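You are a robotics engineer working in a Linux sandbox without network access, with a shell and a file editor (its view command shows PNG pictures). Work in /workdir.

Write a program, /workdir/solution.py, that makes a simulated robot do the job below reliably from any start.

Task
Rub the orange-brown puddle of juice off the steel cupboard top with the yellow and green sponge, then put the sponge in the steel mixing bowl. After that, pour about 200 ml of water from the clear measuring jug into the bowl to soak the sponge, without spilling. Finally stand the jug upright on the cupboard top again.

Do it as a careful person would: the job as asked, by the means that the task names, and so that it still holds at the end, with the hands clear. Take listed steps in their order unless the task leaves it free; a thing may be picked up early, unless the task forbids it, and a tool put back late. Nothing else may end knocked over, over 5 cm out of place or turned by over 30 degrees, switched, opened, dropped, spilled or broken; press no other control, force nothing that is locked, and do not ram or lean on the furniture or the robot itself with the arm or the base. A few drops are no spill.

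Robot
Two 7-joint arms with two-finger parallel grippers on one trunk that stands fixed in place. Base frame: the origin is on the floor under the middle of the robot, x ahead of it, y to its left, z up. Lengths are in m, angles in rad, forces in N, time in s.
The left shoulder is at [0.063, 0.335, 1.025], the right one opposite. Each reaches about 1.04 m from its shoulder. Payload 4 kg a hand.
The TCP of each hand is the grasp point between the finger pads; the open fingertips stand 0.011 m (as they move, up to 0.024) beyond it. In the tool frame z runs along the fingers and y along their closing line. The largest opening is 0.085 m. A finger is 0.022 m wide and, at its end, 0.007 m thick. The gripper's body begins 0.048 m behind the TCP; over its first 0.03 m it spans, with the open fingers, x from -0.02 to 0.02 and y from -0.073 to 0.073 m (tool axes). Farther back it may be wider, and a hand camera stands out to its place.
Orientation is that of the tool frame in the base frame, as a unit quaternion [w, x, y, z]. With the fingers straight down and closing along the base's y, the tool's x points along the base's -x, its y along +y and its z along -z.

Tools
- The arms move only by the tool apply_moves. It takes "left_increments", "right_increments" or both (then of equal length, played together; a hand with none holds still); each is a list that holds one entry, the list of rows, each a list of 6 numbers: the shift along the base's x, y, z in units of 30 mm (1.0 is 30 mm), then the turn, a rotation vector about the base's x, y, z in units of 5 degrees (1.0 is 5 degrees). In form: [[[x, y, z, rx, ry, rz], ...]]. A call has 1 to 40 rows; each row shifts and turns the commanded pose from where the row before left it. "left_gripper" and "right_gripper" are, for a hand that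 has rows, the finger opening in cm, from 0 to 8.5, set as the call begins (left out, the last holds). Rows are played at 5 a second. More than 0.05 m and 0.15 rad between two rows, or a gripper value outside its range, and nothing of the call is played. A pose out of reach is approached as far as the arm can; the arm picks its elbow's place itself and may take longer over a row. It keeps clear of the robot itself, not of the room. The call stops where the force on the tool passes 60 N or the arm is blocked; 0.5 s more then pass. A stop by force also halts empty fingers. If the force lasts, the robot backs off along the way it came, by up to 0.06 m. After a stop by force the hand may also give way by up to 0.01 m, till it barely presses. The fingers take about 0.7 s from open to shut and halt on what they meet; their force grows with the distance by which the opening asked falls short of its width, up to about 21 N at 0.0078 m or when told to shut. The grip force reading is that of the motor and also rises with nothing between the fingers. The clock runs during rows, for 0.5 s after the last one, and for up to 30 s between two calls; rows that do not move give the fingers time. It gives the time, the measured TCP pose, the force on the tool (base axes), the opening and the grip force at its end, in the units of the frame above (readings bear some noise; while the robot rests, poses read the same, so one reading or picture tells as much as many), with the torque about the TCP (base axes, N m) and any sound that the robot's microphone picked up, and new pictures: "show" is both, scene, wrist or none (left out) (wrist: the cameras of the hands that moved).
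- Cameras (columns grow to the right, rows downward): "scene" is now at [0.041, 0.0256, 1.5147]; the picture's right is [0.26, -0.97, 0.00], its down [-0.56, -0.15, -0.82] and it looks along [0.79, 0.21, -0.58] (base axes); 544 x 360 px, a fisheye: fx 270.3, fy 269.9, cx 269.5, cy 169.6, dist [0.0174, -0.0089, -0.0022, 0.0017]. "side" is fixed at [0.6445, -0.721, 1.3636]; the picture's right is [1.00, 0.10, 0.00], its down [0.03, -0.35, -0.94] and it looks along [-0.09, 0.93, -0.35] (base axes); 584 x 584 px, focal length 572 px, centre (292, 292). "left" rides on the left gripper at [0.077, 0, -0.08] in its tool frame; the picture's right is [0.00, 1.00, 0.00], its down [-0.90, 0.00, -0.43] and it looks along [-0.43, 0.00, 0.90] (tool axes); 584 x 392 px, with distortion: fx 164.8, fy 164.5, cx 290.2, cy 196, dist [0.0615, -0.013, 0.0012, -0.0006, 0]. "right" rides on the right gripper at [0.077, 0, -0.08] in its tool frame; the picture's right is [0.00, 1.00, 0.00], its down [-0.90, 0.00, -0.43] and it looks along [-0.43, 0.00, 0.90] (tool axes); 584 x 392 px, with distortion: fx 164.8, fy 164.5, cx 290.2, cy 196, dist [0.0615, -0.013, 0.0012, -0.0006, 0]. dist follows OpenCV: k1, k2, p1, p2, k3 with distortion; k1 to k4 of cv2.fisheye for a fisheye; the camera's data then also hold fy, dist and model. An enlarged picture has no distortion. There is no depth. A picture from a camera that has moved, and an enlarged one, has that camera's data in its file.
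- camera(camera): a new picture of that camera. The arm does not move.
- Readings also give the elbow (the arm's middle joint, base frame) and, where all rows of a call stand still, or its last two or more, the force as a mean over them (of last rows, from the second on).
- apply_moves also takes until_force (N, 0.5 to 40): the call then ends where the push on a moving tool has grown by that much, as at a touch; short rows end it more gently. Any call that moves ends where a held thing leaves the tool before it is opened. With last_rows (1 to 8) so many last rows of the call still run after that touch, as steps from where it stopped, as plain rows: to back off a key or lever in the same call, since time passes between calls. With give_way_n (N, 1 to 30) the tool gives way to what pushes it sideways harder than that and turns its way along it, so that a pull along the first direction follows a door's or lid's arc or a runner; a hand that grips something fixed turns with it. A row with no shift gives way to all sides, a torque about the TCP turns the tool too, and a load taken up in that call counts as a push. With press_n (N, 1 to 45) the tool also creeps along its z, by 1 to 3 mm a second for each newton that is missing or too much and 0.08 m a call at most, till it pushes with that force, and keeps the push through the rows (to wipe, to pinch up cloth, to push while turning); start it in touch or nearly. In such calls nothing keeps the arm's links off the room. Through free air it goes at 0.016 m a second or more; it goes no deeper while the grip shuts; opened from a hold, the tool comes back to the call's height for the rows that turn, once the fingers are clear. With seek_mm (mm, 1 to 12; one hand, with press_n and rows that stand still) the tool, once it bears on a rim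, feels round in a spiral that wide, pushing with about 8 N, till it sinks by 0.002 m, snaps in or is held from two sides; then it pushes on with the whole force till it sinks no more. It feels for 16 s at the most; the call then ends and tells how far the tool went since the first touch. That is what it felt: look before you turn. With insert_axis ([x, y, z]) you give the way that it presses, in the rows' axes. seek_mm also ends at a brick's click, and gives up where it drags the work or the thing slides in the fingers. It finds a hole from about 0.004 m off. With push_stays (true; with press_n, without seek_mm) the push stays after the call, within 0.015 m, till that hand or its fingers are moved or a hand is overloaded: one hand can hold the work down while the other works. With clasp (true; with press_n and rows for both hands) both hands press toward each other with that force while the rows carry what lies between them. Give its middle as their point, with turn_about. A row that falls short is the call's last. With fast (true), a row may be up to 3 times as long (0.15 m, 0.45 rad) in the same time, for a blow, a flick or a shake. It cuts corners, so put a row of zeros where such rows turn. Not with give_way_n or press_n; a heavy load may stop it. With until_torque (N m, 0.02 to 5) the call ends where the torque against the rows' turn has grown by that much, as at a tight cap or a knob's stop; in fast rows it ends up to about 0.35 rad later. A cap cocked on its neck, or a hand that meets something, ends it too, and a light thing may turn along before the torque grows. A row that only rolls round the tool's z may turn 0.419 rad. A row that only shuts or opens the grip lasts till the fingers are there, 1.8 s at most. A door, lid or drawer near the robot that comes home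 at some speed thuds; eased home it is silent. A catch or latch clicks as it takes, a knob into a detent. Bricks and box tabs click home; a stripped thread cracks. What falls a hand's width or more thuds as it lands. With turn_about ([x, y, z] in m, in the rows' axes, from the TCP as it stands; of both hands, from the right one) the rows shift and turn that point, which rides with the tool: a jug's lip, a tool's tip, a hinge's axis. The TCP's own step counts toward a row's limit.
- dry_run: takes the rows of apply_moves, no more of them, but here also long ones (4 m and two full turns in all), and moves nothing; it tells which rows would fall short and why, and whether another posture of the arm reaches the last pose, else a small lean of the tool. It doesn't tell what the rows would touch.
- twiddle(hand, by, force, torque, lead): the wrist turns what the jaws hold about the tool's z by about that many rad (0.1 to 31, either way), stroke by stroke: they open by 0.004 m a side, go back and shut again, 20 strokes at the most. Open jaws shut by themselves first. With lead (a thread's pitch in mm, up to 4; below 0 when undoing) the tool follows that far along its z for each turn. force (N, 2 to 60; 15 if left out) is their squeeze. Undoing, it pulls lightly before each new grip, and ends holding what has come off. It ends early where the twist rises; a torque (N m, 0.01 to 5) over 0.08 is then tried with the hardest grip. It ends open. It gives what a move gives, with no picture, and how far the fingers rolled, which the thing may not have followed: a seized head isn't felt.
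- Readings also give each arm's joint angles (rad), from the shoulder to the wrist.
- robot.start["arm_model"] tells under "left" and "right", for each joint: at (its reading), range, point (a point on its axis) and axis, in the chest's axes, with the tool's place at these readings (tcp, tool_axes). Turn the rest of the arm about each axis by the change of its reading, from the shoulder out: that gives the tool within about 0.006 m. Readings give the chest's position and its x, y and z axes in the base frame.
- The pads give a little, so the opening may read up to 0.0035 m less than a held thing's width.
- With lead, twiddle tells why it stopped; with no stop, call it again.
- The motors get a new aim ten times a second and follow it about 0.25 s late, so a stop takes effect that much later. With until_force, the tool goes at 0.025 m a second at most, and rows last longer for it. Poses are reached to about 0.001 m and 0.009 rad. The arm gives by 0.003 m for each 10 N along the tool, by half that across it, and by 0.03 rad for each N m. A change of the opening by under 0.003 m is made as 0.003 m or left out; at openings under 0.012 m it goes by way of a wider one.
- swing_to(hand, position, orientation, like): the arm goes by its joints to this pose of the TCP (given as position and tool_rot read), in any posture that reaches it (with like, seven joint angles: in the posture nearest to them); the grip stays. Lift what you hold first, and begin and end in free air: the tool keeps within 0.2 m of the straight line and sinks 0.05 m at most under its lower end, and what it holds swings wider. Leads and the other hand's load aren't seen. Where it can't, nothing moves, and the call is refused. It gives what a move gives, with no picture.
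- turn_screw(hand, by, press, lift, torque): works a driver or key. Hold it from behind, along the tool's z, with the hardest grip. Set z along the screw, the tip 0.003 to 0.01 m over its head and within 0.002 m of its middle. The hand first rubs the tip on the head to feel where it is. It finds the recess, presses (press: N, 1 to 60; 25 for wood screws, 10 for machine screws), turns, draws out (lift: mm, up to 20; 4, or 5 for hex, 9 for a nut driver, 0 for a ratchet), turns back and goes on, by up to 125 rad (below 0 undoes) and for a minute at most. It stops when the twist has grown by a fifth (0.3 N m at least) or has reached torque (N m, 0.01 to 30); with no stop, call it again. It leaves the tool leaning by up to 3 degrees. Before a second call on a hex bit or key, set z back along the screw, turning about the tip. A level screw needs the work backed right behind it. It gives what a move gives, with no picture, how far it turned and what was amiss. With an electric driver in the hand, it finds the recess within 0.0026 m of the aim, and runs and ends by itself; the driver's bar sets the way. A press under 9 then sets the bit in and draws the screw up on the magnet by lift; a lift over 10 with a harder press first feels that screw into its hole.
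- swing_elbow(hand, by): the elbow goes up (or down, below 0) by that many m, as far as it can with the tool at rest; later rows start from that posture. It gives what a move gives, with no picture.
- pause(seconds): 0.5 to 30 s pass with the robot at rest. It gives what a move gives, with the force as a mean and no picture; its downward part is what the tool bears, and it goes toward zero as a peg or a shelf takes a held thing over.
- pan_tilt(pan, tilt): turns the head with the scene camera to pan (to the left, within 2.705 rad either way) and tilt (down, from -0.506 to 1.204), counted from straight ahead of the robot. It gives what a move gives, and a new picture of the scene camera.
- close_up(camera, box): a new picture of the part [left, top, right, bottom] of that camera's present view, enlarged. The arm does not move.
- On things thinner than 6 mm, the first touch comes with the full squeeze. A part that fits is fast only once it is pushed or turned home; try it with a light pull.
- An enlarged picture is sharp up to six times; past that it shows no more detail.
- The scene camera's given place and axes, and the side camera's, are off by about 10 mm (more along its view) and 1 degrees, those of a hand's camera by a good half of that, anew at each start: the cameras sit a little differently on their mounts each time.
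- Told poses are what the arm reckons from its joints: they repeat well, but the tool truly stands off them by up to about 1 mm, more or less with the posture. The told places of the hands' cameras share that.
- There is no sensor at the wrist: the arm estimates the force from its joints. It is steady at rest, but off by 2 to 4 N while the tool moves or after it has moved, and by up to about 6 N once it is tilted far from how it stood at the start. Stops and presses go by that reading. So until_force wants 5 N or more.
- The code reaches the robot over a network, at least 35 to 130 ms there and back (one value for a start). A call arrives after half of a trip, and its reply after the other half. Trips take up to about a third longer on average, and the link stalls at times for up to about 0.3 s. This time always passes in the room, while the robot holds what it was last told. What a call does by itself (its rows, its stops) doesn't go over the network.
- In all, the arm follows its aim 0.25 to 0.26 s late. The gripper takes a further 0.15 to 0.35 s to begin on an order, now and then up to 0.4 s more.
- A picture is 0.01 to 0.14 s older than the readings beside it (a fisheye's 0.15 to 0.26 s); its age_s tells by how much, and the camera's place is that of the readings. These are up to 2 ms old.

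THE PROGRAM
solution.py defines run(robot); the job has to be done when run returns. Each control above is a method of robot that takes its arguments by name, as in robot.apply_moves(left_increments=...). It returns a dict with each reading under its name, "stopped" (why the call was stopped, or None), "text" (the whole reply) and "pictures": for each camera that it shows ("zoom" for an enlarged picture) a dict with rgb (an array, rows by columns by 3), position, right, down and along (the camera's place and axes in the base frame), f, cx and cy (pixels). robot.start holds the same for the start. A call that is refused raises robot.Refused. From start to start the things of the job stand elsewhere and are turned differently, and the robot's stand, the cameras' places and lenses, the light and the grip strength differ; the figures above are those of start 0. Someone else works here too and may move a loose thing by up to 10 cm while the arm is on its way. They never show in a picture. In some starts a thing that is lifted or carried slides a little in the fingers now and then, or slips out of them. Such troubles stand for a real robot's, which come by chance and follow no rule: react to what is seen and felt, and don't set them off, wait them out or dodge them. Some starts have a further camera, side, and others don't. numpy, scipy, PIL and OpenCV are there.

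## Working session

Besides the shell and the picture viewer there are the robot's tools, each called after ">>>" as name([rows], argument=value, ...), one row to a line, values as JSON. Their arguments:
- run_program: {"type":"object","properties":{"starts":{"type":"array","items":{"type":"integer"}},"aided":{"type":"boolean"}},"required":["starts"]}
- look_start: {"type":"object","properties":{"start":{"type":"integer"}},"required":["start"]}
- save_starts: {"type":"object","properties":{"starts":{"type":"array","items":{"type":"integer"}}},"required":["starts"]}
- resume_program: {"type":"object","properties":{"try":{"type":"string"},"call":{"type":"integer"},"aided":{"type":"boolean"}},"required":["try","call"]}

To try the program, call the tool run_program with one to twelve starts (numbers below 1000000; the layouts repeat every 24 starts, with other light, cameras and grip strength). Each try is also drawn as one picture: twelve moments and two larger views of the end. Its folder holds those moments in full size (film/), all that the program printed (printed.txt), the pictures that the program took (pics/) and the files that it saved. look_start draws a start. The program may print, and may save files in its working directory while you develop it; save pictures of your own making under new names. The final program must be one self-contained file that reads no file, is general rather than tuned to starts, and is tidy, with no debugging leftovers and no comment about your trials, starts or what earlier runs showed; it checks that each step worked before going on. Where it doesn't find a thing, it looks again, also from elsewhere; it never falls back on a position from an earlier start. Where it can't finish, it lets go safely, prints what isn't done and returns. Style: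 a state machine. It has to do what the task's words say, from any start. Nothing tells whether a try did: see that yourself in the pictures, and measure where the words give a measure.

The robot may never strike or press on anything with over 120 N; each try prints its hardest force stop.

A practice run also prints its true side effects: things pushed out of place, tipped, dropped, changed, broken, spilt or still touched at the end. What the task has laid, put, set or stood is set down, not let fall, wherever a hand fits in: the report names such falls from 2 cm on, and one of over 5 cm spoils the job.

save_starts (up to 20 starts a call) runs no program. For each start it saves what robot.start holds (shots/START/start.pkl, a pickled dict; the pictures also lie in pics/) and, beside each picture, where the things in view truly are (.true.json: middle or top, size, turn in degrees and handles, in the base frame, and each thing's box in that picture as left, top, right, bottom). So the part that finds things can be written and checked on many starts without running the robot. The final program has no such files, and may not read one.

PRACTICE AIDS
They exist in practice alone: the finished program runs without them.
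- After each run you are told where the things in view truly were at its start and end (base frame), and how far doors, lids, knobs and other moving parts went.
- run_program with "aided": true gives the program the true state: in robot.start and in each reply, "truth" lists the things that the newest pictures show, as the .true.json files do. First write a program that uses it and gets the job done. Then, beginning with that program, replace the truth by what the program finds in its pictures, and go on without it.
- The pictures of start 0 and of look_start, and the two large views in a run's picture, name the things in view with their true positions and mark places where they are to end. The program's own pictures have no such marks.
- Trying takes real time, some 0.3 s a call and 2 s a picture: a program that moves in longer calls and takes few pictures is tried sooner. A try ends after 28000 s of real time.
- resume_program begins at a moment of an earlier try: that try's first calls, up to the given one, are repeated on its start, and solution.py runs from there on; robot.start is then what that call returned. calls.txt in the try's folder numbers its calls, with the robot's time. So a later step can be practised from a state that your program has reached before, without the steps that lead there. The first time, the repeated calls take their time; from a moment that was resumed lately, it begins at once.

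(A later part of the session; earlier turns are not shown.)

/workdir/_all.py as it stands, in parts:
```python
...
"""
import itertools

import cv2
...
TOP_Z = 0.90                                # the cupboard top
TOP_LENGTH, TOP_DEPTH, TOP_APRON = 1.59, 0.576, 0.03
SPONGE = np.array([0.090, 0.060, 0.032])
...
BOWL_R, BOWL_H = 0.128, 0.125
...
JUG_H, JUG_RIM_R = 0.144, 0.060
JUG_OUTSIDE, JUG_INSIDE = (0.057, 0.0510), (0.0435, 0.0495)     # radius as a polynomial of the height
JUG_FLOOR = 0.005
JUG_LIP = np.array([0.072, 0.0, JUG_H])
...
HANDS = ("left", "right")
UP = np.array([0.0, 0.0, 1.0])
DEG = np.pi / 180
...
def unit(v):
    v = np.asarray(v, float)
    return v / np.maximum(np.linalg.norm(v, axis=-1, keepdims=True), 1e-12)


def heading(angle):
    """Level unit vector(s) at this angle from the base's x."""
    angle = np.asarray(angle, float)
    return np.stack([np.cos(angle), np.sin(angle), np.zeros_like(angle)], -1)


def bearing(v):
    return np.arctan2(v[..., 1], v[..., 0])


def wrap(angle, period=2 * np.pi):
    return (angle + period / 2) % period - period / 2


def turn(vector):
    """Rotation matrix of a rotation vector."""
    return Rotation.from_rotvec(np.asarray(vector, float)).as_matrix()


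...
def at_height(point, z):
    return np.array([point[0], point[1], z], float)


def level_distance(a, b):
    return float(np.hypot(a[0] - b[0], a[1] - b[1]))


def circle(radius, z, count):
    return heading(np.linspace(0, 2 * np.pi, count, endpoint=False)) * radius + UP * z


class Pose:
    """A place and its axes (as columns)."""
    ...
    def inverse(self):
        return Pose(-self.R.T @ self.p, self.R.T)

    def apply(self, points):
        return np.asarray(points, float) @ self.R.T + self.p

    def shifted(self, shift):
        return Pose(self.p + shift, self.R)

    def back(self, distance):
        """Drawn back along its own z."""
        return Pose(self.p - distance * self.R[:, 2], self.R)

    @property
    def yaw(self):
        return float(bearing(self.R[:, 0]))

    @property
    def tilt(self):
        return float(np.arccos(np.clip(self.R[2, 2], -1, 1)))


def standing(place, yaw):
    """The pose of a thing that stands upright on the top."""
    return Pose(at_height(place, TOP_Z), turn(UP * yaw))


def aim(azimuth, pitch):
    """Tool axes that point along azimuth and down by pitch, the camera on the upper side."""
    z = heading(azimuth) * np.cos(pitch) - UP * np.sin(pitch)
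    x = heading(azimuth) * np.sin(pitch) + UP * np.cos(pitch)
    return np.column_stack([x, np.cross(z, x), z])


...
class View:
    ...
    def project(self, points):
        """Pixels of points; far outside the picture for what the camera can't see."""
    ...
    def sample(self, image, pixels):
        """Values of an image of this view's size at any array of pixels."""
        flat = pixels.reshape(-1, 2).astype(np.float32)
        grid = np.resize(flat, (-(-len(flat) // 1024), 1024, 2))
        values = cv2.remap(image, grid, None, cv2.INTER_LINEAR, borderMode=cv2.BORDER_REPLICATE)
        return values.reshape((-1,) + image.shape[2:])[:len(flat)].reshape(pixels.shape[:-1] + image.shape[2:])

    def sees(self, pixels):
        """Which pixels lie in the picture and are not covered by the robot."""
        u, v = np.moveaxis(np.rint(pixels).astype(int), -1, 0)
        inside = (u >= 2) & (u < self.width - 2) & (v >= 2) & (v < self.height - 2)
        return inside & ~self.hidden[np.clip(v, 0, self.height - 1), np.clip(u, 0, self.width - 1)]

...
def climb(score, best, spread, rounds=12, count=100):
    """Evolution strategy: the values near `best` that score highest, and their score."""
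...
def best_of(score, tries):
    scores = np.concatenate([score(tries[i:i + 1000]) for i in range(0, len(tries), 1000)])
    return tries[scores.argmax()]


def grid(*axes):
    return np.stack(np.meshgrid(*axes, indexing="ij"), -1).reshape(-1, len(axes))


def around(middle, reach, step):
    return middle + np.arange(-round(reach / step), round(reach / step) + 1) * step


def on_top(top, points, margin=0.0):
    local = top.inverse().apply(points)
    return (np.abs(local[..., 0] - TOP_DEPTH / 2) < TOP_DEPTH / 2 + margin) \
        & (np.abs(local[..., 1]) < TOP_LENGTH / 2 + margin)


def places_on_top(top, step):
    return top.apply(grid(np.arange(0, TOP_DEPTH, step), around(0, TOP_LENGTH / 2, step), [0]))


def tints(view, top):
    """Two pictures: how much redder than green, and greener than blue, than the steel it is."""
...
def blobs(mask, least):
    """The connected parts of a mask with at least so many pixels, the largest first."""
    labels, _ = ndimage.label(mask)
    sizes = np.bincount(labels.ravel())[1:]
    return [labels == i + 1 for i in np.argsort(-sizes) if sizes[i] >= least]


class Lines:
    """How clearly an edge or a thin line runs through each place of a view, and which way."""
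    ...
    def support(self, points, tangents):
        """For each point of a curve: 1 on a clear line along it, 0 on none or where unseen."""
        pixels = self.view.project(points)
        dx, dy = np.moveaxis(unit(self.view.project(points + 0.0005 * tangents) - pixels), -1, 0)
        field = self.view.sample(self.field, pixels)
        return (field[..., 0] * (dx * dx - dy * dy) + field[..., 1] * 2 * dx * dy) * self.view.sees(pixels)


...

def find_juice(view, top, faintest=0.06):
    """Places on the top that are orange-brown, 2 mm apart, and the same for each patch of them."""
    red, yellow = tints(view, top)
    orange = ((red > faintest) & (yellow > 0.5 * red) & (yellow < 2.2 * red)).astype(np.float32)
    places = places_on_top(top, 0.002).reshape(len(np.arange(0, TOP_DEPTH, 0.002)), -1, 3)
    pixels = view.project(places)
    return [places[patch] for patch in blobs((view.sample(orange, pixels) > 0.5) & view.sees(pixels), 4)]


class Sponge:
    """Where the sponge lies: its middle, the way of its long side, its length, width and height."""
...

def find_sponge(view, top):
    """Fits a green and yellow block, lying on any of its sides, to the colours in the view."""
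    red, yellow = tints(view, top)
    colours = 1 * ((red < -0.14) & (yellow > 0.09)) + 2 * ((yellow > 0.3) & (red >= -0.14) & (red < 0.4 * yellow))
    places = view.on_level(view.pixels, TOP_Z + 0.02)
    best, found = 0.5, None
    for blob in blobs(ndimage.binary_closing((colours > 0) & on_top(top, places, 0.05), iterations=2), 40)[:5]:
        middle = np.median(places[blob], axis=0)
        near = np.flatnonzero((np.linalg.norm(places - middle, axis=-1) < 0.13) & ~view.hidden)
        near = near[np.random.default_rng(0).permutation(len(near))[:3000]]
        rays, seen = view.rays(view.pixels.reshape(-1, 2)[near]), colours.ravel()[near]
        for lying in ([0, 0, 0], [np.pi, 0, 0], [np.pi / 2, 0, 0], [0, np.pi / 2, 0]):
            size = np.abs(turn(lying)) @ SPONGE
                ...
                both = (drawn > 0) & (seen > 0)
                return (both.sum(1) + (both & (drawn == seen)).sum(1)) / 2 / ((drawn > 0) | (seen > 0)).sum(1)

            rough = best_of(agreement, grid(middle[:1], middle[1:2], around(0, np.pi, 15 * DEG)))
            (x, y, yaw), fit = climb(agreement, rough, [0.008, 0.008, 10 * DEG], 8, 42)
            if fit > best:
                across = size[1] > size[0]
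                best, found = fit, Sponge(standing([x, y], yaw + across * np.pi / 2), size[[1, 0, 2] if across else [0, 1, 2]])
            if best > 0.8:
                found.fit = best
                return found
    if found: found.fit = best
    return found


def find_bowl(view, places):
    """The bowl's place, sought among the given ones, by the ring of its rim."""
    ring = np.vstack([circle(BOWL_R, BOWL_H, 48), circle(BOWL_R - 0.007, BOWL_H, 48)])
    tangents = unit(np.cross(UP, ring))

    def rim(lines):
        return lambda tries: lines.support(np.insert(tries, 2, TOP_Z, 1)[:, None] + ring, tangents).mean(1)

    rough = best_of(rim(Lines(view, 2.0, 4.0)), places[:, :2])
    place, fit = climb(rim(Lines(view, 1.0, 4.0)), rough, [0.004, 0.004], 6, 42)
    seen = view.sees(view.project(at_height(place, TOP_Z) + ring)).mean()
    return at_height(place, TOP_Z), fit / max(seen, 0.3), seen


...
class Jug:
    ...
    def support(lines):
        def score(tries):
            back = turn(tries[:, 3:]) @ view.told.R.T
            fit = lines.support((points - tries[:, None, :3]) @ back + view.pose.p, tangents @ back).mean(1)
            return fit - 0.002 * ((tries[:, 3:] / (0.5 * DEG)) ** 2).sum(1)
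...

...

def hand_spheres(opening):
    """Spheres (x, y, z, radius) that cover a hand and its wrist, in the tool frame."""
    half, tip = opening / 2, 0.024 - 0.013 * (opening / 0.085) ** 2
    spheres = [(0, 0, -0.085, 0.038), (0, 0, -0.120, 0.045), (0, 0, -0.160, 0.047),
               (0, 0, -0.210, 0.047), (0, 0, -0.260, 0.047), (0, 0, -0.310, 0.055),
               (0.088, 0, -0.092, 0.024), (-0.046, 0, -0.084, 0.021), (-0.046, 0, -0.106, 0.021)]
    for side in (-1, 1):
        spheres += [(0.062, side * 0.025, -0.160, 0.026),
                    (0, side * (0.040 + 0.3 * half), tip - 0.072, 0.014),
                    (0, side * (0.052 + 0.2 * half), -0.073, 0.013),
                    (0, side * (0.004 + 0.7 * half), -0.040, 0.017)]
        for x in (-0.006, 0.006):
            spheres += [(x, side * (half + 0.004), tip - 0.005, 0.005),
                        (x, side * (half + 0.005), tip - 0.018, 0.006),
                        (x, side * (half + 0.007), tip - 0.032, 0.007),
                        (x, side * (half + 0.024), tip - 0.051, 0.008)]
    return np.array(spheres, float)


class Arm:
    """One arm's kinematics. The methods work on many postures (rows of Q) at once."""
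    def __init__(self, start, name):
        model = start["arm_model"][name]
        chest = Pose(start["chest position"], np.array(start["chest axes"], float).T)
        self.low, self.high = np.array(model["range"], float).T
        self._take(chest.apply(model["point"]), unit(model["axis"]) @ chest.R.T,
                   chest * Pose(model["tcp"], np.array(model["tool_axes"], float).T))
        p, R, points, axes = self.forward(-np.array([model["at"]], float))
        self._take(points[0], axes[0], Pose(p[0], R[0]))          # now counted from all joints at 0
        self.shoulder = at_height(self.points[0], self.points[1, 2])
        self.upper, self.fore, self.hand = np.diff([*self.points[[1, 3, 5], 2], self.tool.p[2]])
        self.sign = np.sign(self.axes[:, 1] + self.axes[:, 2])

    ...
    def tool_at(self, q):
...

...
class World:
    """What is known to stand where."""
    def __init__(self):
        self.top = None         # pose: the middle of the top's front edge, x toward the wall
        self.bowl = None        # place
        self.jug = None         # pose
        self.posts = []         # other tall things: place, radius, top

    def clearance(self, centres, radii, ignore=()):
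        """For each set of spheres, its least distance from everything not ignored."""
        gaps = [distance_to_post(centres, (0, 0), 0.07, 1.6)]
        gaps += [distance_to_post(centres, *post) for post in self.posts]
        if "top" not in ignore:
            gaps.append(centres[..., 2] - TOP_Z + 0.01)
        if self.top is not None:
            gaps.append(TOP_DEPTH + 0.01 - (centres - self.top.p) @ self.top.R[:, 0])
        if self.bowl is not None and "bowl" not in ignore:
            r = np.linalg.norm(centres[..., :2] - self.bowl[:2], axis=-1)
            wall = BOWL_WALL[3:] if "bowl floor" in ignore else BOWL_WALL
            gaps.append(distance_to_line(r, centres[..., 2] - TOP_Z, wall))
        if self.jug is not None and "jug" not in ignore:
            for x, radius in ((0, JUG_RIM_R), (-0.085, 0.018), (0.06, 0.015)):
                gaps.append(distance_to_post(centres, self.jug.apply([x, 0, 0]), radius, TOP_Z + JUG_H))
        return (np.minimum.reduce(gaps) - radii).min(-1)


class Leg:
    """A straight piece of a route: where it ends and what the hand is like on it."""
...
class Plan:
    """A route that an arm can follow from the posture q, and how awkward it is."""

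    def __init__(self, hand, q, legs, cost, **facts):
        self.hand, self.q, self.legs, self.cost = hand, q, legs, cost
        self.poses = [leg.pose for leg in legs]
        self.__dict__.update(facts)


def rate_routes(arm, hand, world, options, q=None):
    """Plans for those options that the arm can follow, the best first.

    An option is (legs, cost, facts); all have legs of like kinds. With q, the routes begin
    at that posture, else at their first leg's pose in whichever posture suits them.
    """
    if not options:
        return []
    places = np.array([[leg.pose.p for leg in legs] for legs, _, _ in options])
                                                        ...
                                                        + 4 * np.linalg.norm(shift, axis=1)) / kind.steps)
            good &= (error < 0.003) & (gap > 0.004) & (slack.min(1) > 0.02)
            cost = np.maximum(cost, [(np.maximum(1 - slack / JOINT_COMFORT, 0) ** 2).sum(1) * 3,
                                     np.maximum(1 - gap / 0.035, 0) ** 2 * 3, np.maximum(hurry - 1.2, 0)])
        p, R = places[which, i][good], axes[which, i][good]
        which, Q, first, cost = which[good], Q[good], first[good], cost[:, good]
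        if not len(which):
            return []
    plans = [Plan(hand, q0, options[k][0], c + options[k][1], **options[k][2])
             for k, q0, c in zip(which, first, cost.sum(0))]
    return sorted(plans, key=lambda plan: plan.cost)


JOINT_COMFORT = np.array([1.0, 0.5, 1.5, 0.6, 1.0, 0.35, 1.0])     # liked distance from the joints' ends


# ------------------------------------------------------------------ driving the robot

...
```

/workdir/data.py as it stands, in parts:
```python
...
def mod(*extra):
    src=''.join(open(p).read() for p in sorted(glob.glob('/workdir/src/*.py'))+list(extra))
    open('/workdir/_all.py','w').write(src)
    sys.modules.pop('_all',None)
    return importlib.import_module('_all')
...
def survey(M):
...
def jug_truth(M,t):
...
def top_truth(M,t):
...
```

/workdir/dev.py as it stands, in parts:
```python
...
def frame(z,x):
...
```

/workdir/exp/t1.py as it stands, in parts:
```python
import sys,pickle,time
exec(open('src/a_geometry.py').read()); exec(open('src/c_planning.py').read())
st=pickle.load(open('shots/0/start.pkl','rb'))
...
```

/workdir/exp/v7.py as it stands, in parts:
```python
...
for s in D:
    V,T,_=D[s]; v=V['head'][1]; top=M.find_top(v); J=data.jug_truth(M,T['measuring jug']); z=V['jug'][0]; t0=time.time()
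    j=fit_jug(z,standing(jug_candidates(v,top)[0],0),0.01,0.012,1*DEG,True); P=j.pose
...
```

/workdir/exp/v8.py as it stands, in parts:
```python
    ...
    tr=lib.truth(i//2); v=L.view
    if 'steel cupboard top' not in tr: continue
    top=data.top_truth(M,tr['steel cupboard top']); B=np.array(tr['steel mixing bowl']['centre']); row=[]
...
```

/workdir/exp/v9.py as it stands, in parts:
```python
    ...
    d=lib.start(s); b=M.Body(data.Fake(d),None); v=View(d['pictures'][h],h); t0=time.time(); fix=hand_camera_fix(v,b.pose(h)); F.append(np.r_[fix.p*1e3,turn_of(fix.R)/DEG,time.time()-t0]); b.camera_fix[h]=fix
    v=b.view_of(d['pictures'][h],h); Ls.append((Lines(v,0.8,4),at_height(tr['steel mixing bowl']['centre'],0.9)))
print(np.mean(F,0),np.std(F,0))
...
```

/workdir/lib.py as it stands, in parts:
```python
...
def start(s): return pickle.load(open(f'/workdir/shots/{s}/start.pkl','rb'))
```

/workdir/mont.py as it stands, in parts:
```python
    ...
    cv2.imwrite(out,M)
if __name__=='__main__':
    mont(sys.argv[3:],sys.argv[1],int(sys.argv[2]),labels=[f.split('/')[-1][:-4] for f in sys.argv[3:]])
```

```bash
cd /workdir && python3 - <<'EOF'
s=open('src/b_vision.py').read()
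a=s.index('def find_bowl')
s=s[:a]+'''def find_bowl(view, top):
    """The bowl's place, by the ring of its rim."""
    ring = circle(BOWL_R - 0.004, BOWL_H - 0.006, 72)
    pixel = np.median(np.linalg.norm(places_on_top(top, 0.1) - view.pose.p, axis=1)) / view.f[0]

    def rim(lines):
        return lambda tries: lines.support(np.insert(tries, 2, TOP_Z, 1)[:, None] + ring, np.cross(UP, ring)).mean(1)

    rough = best_of(rim(Lines(view, 2.0, 4.0)), places_on_top(top, 0.006)[:, :2])
    place, fit = climb(rim(Lines(view, 1.2, 4.0)), rough, [0.004, 0.004], 6, 42)
    place = at_height(place, TOP_Z)
    seen = view.sees(view.project(place + ring)).mean()
    NOTE('bowl', view.camera, place, fit / max(seen, 0.01), seen)
    return place if seen > 0.35 and fit > 0.4 * seen else None


def find_posts(view, top):
    """The coloured things that stand along the wall, each as a place, a radius and its top's height."""
    rays = view.rays(view.pixels)
    reach = (TOP_DEPTH - 0.1 - top.inverse().apply(view.pose.p)[0]) / np.maximum(rays @ top.R[:, 0], 0.05)
    points = view.pose.p + rays * reach[..., None]
    high = (points[..., 2] > TOP_Z + 0.04) & (points[..., 2] < TOP_Z + 0.4) & on_top(top, points)
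    coloured = ndimage.binary_closing(high & (np.hypot(*tints(view, top)) > 0.12), iterations=2)
    return [(points[blob].mean(0), 0.07, points[blob][:, 2].max() + 0.01) for blob in blobs(coloured, 15)]


def find_bare(view, top):
    """Places with nothing but steel to be seen for a hand's width around."""
    places = places_on_top(top, 0.03)
    pixels = view.project(places[:, None] + np.vstack([circle(r, 0, 16) for r in (0.02, 0.045, 0.07)]))
    plain = (view.sample(np.hypot(*tints(view, top)), pixels) < 0.1) & view.sees(pixels)
    return places[plain.all(1) & on_top(top, places, -0.08)]
'''
s=s.replace('''    pixel = np.median(np.linalg.norm(places_on_top(top, 0.1) - view.pose.p, axis=1)) / view.f[0]\n''','')
s=s.replace('''    """Places on the top that are orange-brown, 2 mm apart, and the same for each patch of them."""''','''    """The orange-brown patches on the top, the largest first, each as places 2 mm apart."""''')
s=s.replace('''            if best > 0.8:
                found.fit = best
                return found
    if found: found.fit = best
    return found''','''            if best > 0.8:
                NOTE('sponge', view.camera, found, best)
                return found
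    NOTE('sponge', view.camera, found, best)
    return found''')
s=s.replace('''def find_sponge(view, top):
    """Fits a green and yellow block, lying on any of its sides, to the colours in the view."""
    red, yellow = tints(view, top)
    colours = 1 * ((red < -0.14) & (yellow > 0.09)) + 2 * ((yellow > 0.3) & (red >= -0.14) & (red < 0.4 * yellow))
''','''def sponge_colours(view, top):
    """1 where the view is green, 2 where it is yellow."""
    red, yellow = tints(view, top)
    return 1 * ((red < -0.12) & (yellow > 0.07)) + 2 * ((yellow > 0.26) & (red >= -0.12) & (red < 0.4 * yellow))


def find_sponge(view, top):
    """Fits a green and yellow block, lying on any of its sides, to the colours in the view."""
    colours = sponge_colours(view, top)
''')
s=s.replace('''def find_juice(''','''def sponge_in_bowl(view, top, bowl):
    pixels = view.project(bowl + grid(around(0, 0.06, 0.002), around(0, 0.06, 0.002), [0.035]))
    covered = (view.sample(sponge_colours(view, top).astype(np.float32), pixels) > 0.5) & view.sees(pixels)
    NOTE('inbowl', view.camera, covered.sum() * 0.002 ** 2 / (SPONGE[0] * SPONGE[1]))
    return covered.sum() * 0.002 ** 2 > 0.4 * SPONGE[0] * SPONGE[1]


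def find_juice(''')
open('src/b_vision.py','w').write(s)

s=open('src/c_planning.py').read()
s=s.replace('''            gaps.append(TOP_DEPTH + 0.01 - (centres - self.top.p) @ self.top.R[:, 0])
''','''            local = (centres - self.top.p) @ self.top.R
            gaps += [TOP_DEPTH + 0.02 - local[..., 0], TOP_LENGTH / 2 + 0.05 + local[..., 1]]     # the corner's walls
''')
s=s.replace('''        self.posts = []         # other tall things: place, radius, top
''','''        self.posts = []         # other tall things: place, radius, top
        self.bare = []          # places where a thing can be put down
''')
s=s.replace('''    """A route that an arm can follow from the posture q, and how awkward it is."""

    def __init__(self, hand, q, legs, cost, **facts):
        self.hand, self.q, self.legs, self.cost = hand, q, legs, cost
''','''    """A route that an arm can follow from the posture q to the posture end, and how awkward it is."""

    def __init__(self, hand, q, end, legs, cost, **facts):
        self.hand, self.q, self.end, self.cost = hand, q, end, cost
''')
s=s.replace('''def rate_routes(arm, hand, world, options, q=None):''','''def rate_routes(arm, world, options, q=None):''')
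s=s.replace('''    plans = [Plan(hand, q0, options[k][0], c + options[k][1], **options[k][2])
             for k, q0, c in zip(which, first, cost.sum(0))]''','''    plans = [Plan(arm.name, begin, end, options[k][0], c + options[k][1], **options[k][2])
             for k, begin, end, c in zip(which, first, Q, cost.sum(0))]''')
s=s.replace('''        model = start["arm_model"][name]''','''        self.name, model = name, start["arm_model"][name]''')
s=s.replace('''

JOINT_COMFORT = np.array([1.0, 0.5, 1.5, 0.6, 1.0, 0.35, 1.0])     # liked distance from the joints' ends
''','')
s=s.replace('''def hand_spheres(opening):''','''JOINT_COMFORT = np.array([1.0, 0.5, 1.5, 0.6, 1.0, 0.3, 1.0])      # liked distance from the joints' ends


@functools.lru_cache(maxsize=64)
def hand_spheres(opening):''')
open('src/c_planning.py','w').write(s)
s=open('src/a_geometry.py').read()
s=s.replace("import itertools\n","import functools\nimport itertools\n")
s=s.replace('''    @property
    def yaw(self):''','''    def angle_to(self, other):
        return float(np.arccos(np.clip((np.sum(self.R * other.R) - 1) / 2, -1, 1)))

    def is_near(self, other, distance, angle):
        return np.linalg.norm(self.p - other.p) < distance and self.angle_to(other) < angle

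    @property
    def yaw(self):''')
s+='''

def NOTE(*things):
    pass
'''
open('src/a_geometry.py','w').write(s)
EOF
cat > src/c_routes.py <<'EOF'


# ------------------------------------------------------------------ routes for the sponge and the jug
# A `hold` is the tool's pose in the frame of the thing that it holds.

OPEN, ON_SPONGE, AT_HANDLE, AT_RIM, SHUT = 0.085, 0.025, 0.028, 0.032, 0.0
OVER_ALL = 0.165                    # a load's foot so high over the top clears the bowl and the jug
SPONGE_BULK = np.column_stack([grid([-0.027, 0.027], [-0.012, 0.012], [0.02]), np.full(4, 0.02)])
JUG_BULK = np.column_stack([np.vstack([circle(0.034, 0.018, 8), circle(0.038, 0.07, 8), circle(0.042, 0.126, 8),
                                       [[0.055, 0, 0.128], [-0.085, 0, 0.12], [-0.082, 0, 0.045]]]), np.full(27, 0.02)])
YAWS = np.arange(0, 360, 15) * DEG


def load_of(bulk, hold):
    """A held thing's spheres in the tool frame."""
    return np.column_stack([hold.inverse().apply(bulk[:, :3]), bulk[:, 3]])


def raised(pose, hold, height):
    """The tool's pose moved up or down till the held thing's foot is at that height over the top."""
    return pose.shifted(UP * (TOP_Z + height - (pose * hold.inverse()).p[2]))


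class Planner:
    """Makes routes and rates them. Where q is given they begin at that posture, else at any."""

    def __init__(self, arms, world):
        self.arms, self.world = arms, world

    def rate(self, hand, options, q, turning=0.25):
        if q is not None:
            here = self.arms[hand].tool_at(q)
            options = [(legs, cost + turning * max(here.angle_to(leg.pose) for leg in legs[:2]), facts)
                       for legs, cost, facts in options]
        return rate_routes(self.arms[hand], self.world, options, q)

    def outward(self, hand, point):
        return unit((point - self.arms[hand].shoulder) * [1, 1, 0])

    def overlook(self, hand, point):
        """A pose high over a point, for the hand's camera."""
        options = []
        for swerve, pitch, short in itertools.product(around(0, 60, 30) * DEG, (75 * DEG, 60 * DEG), (0.06, 0.14)):
            azimuth = bearing(self.outward(hand, point)) + swerve
            pose = Pose(at_height(point - short * heading(azimuth), TOP_Z + 0.26), aim(azimuth, pitch))
            options.append(([Leg(pose, OPEN, steps=1)], 2 * short - pitch + 0.2 * abs(swerve), {}))
        return self.rate(hand, options, None)

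    def pick_sponge(self, hand, sponge, q=None):
        """Legs: a look from high up, just over the sponge, around it, lifted."""
        options = []
        for flip, lean, roll, skew in itertools.product((0, np.pi), around(0, 30, 10) * DEG,
                                                        around(0, 14, 7) * DEG, around(0, 15, 15) * DEG):
            hold = Pose(UP * max(0.029, sponge.size[2] - 0.04), aim(0, np.pi / 2 - lean))
            lying = standing(sponge.pose.p, sponge.pose.yaw + flip + skew)
            grasp = lying * Pose(hold.p, turn([roll, 0, 0]) @ hold.R)
            if grasp.R[:, 2] @ self.outward(hand, grasp.p) < -0.05:
                continue
            near = grasp.back(0.03 + sponge.size[2])
            legs = [Leg(near.shifted(UP * 0.15 - 0.08 * self.outward(hand, grasp.p)), OPEN, steps=2),
                    Leg(near, OPEN), Leg(grasp, OPEN, ignore=["top"], steps=1),
                    Leg(grasp.shifted(UP * 0.04), ON_SPONGE, load_of(SPONGE_BULK, hold), ["top"], 1)]
            options.append((legs, 0.8 * abs(lean) + 3 * abs(roll) + 2.5 * abs(skew), dict(hold=hold)))
        return self.rate(hand, options, q, 3.0)

    def carry(self, hand, q, hold, load, goal, height):
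        """Legs that lift a load to a height and bring it over the tool's goal."""
        here = self.arms[hand].tool_at(q)
        return [Leg(raised(here, hold, height), ON_SPONGE, load, ["top", "bowl floor"], 1),
                Leg(raised(goal, hold, height), ON_SPONGE, load, ["top"], 8)]

    def wipe(self, hand, q, hold, length, juice):
        """Legs: up, over the juice, down, then the corners of what the lanes cover."""
        load, options = load_of(SPONGE_BULK, hold), []
        for yaw, height in itertools.product(YAWS, (0.04, OVER_ALL)):
            axes = standing([0, 0], yaw)
            local = axes.inverse().apply(juice)
            middle, half = (local.max(0) + local.min(0)) / 2, np.ptp(local, axis=0) / 2
            side, end = max(half[0] + 0.028 - length / 2, 0.005), half[1] + 0.03

            def at(u, v):
                return axes * Pose([middle[0] + u, middle[1] + v, 0]) * hold

            lanes = np.linspace(-side, side, int(np.ceil(2 * side / (length / 3))) + 1)
            strokes = [at(u, v) for u in lanes for v in (-end, end, -end)]
            legs = self.carry(hand, q, hold, load, strokes[0], height) \
                + [Leg(at(u * side, v * end), ON_SPONGE, load, ["top"], 2) for u, v in ((-1, -1), (-1, 1), (1, 1), (1, -1))]
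            legs.append(Leg(strokes[-1].shifted(UP * 0.04), ON_SPONGE, load, ["top"], 1))
            options.append((legs, 3 * height, dict(strokes=strokes)))
        return self.rate(hand, options, q)

    def put_sponge(self, hand, q, hold, goals, height):
        """Legs: up, over the goal, down, opened, out again. A goal is the sponge's pose and its cost."""
        load, options = load_of(SPONGE_BULK, hold), []
        for goal, cost in goals:
            down = goal * hold
            legs = self.carry(hand, q, hold, load, down, height) \
                + [Leg(down, ON_SPONGE, load, ["top", "bowl floor"]), Leg(down, OPEN, None, ["top", "bowl floor"], 1),
                   Leg(at_exit(down, self.outward(hand, down.p)), OPEN, None, ["top", "bowl floor"], 4)]
            options.append((legs, cost, dict(goal=goal)))
        return self.rate(hand, options, q)

    def stow(self, hand, q, hold):
        outward, goals = self.outward(hand, self.world.bowl), []
        for yaw, tip, shift in itertools.product(YAWS, (0, 10 * DEG, 20 * DEG), (0, 0.012)):
            place = self.world.bowl + shift * outward + UP * (0.006 + 0.035 * np.sin(tip))
            goals.append((Pose(place, turn(np.cross(outward, UP) * tip) @ turn(UP * yaw)), 2 * tip + 10 * shift))
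        return self.put_sponge(hand, q, hold, goals, OVER_ALL)

    def relay(self, hand, q, hold, size):
        """The plan that lays the sponge down best for the other hand, or None."""
        places = [p for p in self.world.bare if level_distance(p, self.world.bowl) > BOWL_R + 0.1]
        places.sort(key=lambda p: max(level_distance(p, arm.shoulder) for arm in self.arms.values()))
        goals = [(standing(p, yaw), 0.03 * rank) for rank, p in enumerate(places[:12]) for yaw in YAWS[::2]]
        plans = self.put_sponge(hand, q, hold, goals, 0.04)[:8]
        for plan in plans:
            taken = self.pick_sponge(other(hand), Sponge(plan.goal, size))[:3]
            plan.cost += min([pick.cost + least_cost(self.stow(pick.hand, pick.end, pick.hold))
                              for pick in taken], default=np.inf)
        return best_plan(plans)

    def fetch_sponge(self, hand, sponge, juice, q=None):
        """The best way to pick it up, counting the wiping (if there is juice) and the way to the bowl."""
        plans = self.pick_sponge(hand, sponge, q)[:14 if q is None else 4]
        for plan in plans:
            end = plan.end
            if juice is not None:
                wiping = best_plan(self.wipe(hand, end, plan.hold, sponge.size[0], juice))
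                plan.cost += min(wiping.cost, 2 * RELAY_COST) if wiping else 2 * RELAY_COST
                end = wiping.end if wiping else end
            plan.cost += min(least_cost(self.stow(hand, end, plan.hold)), RELAY_COST)
        return best_plan(plans)

    def pouring(self, hold, azimuth, tilt):
        """The tool's pose with the jug tilted toward azimuth, its lip over the bowl and its foot over the rim."""
        axes = turn(UP * azimuth) @ turn([0, tilt, 0])
        height = BOWL_H + 0.028 + max(JUG_H * np.cos(tilt) - 0.021 * np.sin(tilt), 0.03)
        lip = self.world.bowl - 0.03 * heading(azimuth) + UP * height
        return Pose(lip - axes @ JUG_LIP, axes) * hold

    def pour_legs(self, hold, azimuth, load):
        return [Leg(self.pouring(hold, azimuth, tilt * DEG), 0.01, load, ["jug"], steps)
                for tilt, steps in ((0, 8), (25, 2), (45, 2), (68, 2))]

    def take_handle(self, hand, jug, q=None):
        """Legs: a look from high up, before the handle, around it, lifted, over the bowl, tilted."""
        options = []
        for side, pitch in itertools.product((-1, 1), (22 * DEG, 30 * DEG, 37 * DEG)):
            hold = Pose([-0.096, 0, 0.105], turn([0, -0.0365, 0]) @ aim(side * np.pi / 2, pitch)).back(0.008)
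            grasp, load = jug * hold, load_of(JUG_BULK, hold)
            legs = [Leg(grasp.back(0.12).shifted(UP * 0.085), AT_HANDLE, steps=2),
                    Leg(grasp.back(0.07), AT_HANDLE, ignore=["jug"]), Leg(grasp, AT_HANDLE, ignore=["jug"], steps=1),
                    Leg(grasp.shifted(UP * OVER_ALL), 0.01, load, ["jug"], 2)]
            if self.rate(hand, [(legs, 0, {})], q):
                options += [(legs + self.pour_legs(hold, azimuth, load),
                             3 * abs(pitch - 30 * DEG) + 0.3 * abs(wrap(azimuth - jug.yaw)), dict(hold=hold))
                            for azimuth in YAWS]
        return self.rate(hand, options, q, 3.0)

    def pour(self, hand, q, hold):
        """Legs: up, over the bowl, tilted."""
        load, here = load_of(JUG_BULK, hold), self.arms[hand].tool_at(q)
        up = Leg(raised(here, hold, OVER_ALL), 0.01, load, ["jug", "top"], 1)
        return self.rate(hand, [([up] + self.pour_legs(hold, azimuth, load), 0, dict(azimuth=azimuth))
                                for azimuth in YAWS], q, 0.3)

    def stand_jug(self, hand, q, hold, home):
        """Legs: up, over a free place at or near `home`, down, drawn back, up."""
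        load, options = load_of(JUG_BULK, hold), []
        places = sorted(self.world.bare, key=lambda p: level_distance(p, home.p))
        for place, yaw in itertools.product([home.p] + places[:60:3], around(0, 90, 30) * DEG):
            goal = standing(place, home.yaw + yaw)
            down = goal * hold
            legs = [Leg(raised(self.arms[hand].tool_at(q), hold, OVER_ALL), 0.01, load, ["jug", "top"], 1),
                    Leg(down.shifted(UP * OVER_ALL), 0.01, load, ["jug"], 8), Leg(down, 0.01, load, ["jug", "top"]),
                    Leg(down.back(0.07), AT_HANDLE, ignore=["jug"], steps=1),
                    Leg(down.back(0.12).shifted(UP * 0.085), AT_HANDLE, ignore=["jug"], steps=2)]
            options.append((legs, 40 * level_distance(place, home.p) + 3 * abs(yaw), dict(goal=goal)))
        return self.rate(hand, options, q, 0.0)

    def shift_jug(self, hand, jug, goals, q=None):
        """Legs: a look from high up, over the rim, around it, turned to a goal (pose and cost), out again."""
        options = []
        for where, side, pitch in itertools.product(np.array([65, 85, 105, 125, 140, 220, 235, 255, 275, 295]) * DEG,
                                                    (-1, 1), (45 * DEG, 60 * DEG)):
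            hold = Pose(heading(where) * 0.0575 + UP * 0.129, aim(where + side * np.pi / 2, pitch))
            pinch, load = jug * hold, load_of(JUG_BULK, hold)
            legs = [Leg(pinch.back(0.09).shifted(UP * 0.06), AT_RIM, steps=2),
                    Leg(pinch.shifted(UP * 0.055), AT_RIM, ignore=["jug"]), Leg(pinch, AT_RIM, ignore=["jug"], steps=1)]
            if not self.rate(hand, [(legs, 0, {})], q):
                continue
            for goal, cost in goals:
                way = [standing(jug.p + share * (goal.p - jug.p), jug.yaw + share * wrap(goal.yaw - jug.yaw)) * hold
                       for share in np.linspace(0, 1, 7)[1:]]
                out = [Leg(way[-1].shifted(UP * 0.055), AT_RIM, ignore=["jug"], steps=1),
                       Leg(way[-1].back(0.09).shifted(UP * 0.06), AT_RIM, ignore=["jug"], steps=1)]
                options.append((legs + [Leg(pose, 0.005, load, ["jug", "top"], 1) for pose in way] + out,
                                cost + 0.5 * (60 * DEG - pitch), dict(hold=hold, goal=(goal, cost))))
        return self.rate(hand, options, q, 3.0)

    def handy_poses(self, jug):
        """Poses near the jug's in which a hand can take its handle, each with its cost."""
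        goals, present = [], self.world.jug
        inward = -self.world.top.R[:, 0]
        for pull, yaw in itertools.product((0, 0.045), around(0, 120, 20) * DEG):
            self.world.jug = goal = standing(jug.p + pull * inward, jug.yaw + yaw)
            cost = min(least_cost(self.take_handle(hand, goal)) for hand in HANDS)
            if cost < np.inf:
                goals.append((goal, cost + 0.4 * abs(yaw) + 12 * pull))
        self.world.jug = present
        return sorted(goals, key=lambda goal: goal[1])[:10]


RELAY_COST = 4.0


def at_exit(pose, outward):
    """A pose well over this one and nearer to the shoulder."""
    return Pose(at_height(pose.p - 0.03 * outward, TOP_Z + 0.2), pose.R)


def other(hand):
    return HANDS[hand == HANDS[0]]


def least_cost(plans):
    return min((plan.cost for plan in plans), default=np.inf)


def best_plan(plans):
    return min((plan for plan in plans if plan and plan.cost < np.inf), key=lambda plan: plan.cost, default=None)


def brim_tilt(volume):
    """The tilt at which the jug holds just so much water."""
    z = np.linspace(JUG_FLOOR, JUG_H, 140)
    radius = np.polyval(JUG_INSIDE, z)

    def held(tilt):
        u = np.clip((BRIM_X - (JUG_H - z) / np.tan(tilt)) / radius, -1, 1)
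        return 1e6 * np.mean(radius ** 2 * (np.arccos(u) - u * np.sqrt(1 - u * u))) * (JUG_H - JUG_FLOOR)

    return brentq(lambda tilt: held(tilt) - np.clip(volume, 20, 1100), 1 * DEG, 89 * DEG)


BRIM_X = 0.064
EOF
cat > exp/p1.py <<'EOF'
import sys,time; sys.path.insert(0,'/workdir')
import data,cv2,numpy as np,lib,pickle
M=data.mod(); D=data.survey(M)
from _all import *
np.set_printoptions(precision=2,suppress=True,linewidth=200)
def scene(s):
    V,T,st=D[s]; w=World(); w.top=data.top_truth(M,T['steel cupboard top']); v=V['head'][1]
    w.posts=find_posts(v,w.top); w.bowl=at_height(T['steel mixing bowl']['centre'],.9); w.jug=data.jug_truth(M,T['measuring jug'])
    juice=find_juice(v,w.top)[0]; juice+=w.top.apply([.098,-.02,0])-juice.mean(0)
    w.bare=list(find_bare(v,w.top))+[p for p in places_on_top(w.top,.03) if level_distance(p,juice.mean(0))<.09 and on_top(w.top,p,-.08)]
    K=np.array(T['sponge']['corners'])[:,:2]; (_,_),(a,b),ang=cv2.minAreaRect((K*1000).astype(np.float32))
    sp=Sponge(standing(T['sponge']['centre'],np.radians(ang+(0 if a>b else 90))),SPONGE)
    return w,Planner({h:Arm(st,h) for h in HANDS},w),sp,juice
if __name__=='__main__':
  for s in [int(a) for a in sys.argv[1:]] or D:
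    w,P,sp,juice=scene(s); t0=time.time()
    p=best_plan([P.fetch_sponge(h,sp,juice) for h in HANDS]); t1=time.time(); out=[s,len(w.posts)]
    if p:
        wp=best_plan(P.wipe(p.hand,p.end,p.hold,.09,juice)); end=wp.end if wp else p.end; so=best_plan(P.stow(p.hand,end,p.hold))
        out+=[p.hand,round(p.cost,1),'lean',round(np.pi-p.poses[2].tilt,2),'wipe',wp and round(wp.cost,1),'stow',so and round(so.cost,1)]
        if not so or so.cost>RELAY_COST: r=P.relay(p.hand,end,p.hold,SPONGE); out+=['relay',r and (round(r.cost,1),r.goal.p[:2])]
    else: out+=['NO PICK']
    t2=time.time(); j=best_plan([best_plan(P.take_handle(h,w.jug)) for h in HANDS]); out+=['| jug',j and (j.hand,round(j.cost,1))]
    if not j or j.cost>3:
        G=P.handy_poses(w.jug); t=best_plan([best_plan(P.shift_jug(h,w.jug,G)) for h in HANDS]); out+=['turn',len(G),t and (t.hand,round(t.cost,1),round(wrap(t.goal[0].yaw-w.jug.yaw)/DEG),round(level_distance(t.goal[0].p,w.jug.p),2))]
    print(*[str(o).replace('np.float64','') for o in out],np.diff([t0,t1,t2,time.time()]).round(0))
EOF
time python3 exp/p1.py
```

```text
0 2 right 1.7 lean 0.52 wipe 0.2 stow 1.1 | jug None turn 10 ('left', (0.9), -20, 0.0) [3. 0. 2.]
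1 2 right 4.3 lean 0.17 wipe 0.1 stow None relay ((0.2), array([0.54, 0.01])) | jug None turn 10 None [2. 4. 1.]
2 2 right 2.6 lean 0.52 wipe 0.5 stow 1.6 | jug ('right', (0.6)) [2. 0. 0.]
3 2 right 1.8 lean 0.17 wipe 0.1 stow 1.5 | jug None turn 10 None [2. 0. 2.]
4 3 right 4.7 lean 0.52 wipe 0.2 stow None relay ((0.7), array([ 0.59, -0.04])) | jug ('right', (0.2)) [2. 3. 0.]
5 3 right 4.4 lean 0.35 wipe 0.1 stow None relay ((0.3), array([0.54, 0.01])) | jug ('right', (0.3)) [2. 4. 0.]
6 4 left 0.4 lean 0.17 wipe 0.2 stow 0.1 | jug ('right', (0.9)) [5. 0. 0.]
7 2 right 2.7 lean 0.52 wipe 0.2 stow 2.1 | jug ('right', (0.2)) [2. 0. 0.]
8 4 right 4.4 lean 0.35 wipe 0.1 stow None relay ((0.2), array([0.59, 0.  ])) | jug ('right', (0.9)) [2. 4. 0.]
9 2 left 1.8 lean 0.3 wipe 0.5 stow 0.1 | jug ('left', (0.9)) [3. 0. 0.]
10 3 left 1.8 lean 0.42 wipe 0.5 stow 0.3 | jug ('right', (0.7)) [4. 0. 0.]
11 2 right 4.1 lean 0.0 wipe 0.1 stow None relay ((0.3), array([0.54, 0.02])) | jug ('right', (0.6)) [2. 4. 0.]
12 4 left 1.8 lean 0.52 wipe 0.1 stow 1.2 | jug None turn 10 None [4. 0. 1.]
13 2 right 1.9 lean 0.52 wipe 0.3 stow 1.2 | jug None turn 10 ('right', (1.5), -40, 0.05) [4. 0. 2.]
14 2 right 4.4 lean 0.35 wipe 0.2 stow None relay ((0.2), array([0.54, 0.  ])) | jug ('right', (0.8)) [2. 4. 0.]
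15 2 left 3.4 lean 0.42 wipe 0.7 stow 0.5 | jug ('right', (0.4)) [3. 0. 0.]
16 3 right 1.3 lean 0.0 wipe 0.7 stow 0.5 | jug None turn 10 ('right', (2.4), -20, 0.05) [3. 0. 4.]
17 2 right 6.4 lean 0.52 wipe 2.0 stow None relay ((1.7), array([ 0.54, -0.04])) | jug ('right', (0.2)) [2. 4. 0.]
18 2 right 1.0 lean 0.35 wipe 0.2 stow 0.5 | jug None turn 10 None [4. 0. 2.]
20 2 left 0.6 lean 0.17 wipe 0.1 stow 0.2 | jug ('right', (0.6)) [4. 0. 0.]
21 2 right 2.1 lean 0.54 wipe 0.2 stow 1.2 | jug None turn 10 ('right', (2.3), -20, 0.05) [2. 0. 2.]
22 4 left 0.7 lean 0.21 wipe 0.2 stow 0.0 | jug ('left', (0.9)) [4. 0. 0.]
23 5 left 1.4 lean 0.37 wipe 0.2 stow 0.5 | jug ('left', (0.2)) [4. 0. 0.]
33 2 left 1.8 lean 0.3 wipe 0.5 stow 0.1 | jug ('left', (0.9)) [3. 0. 0.]
real	2m9.551s
user	2m8.480s
sys	0m1.887s
```

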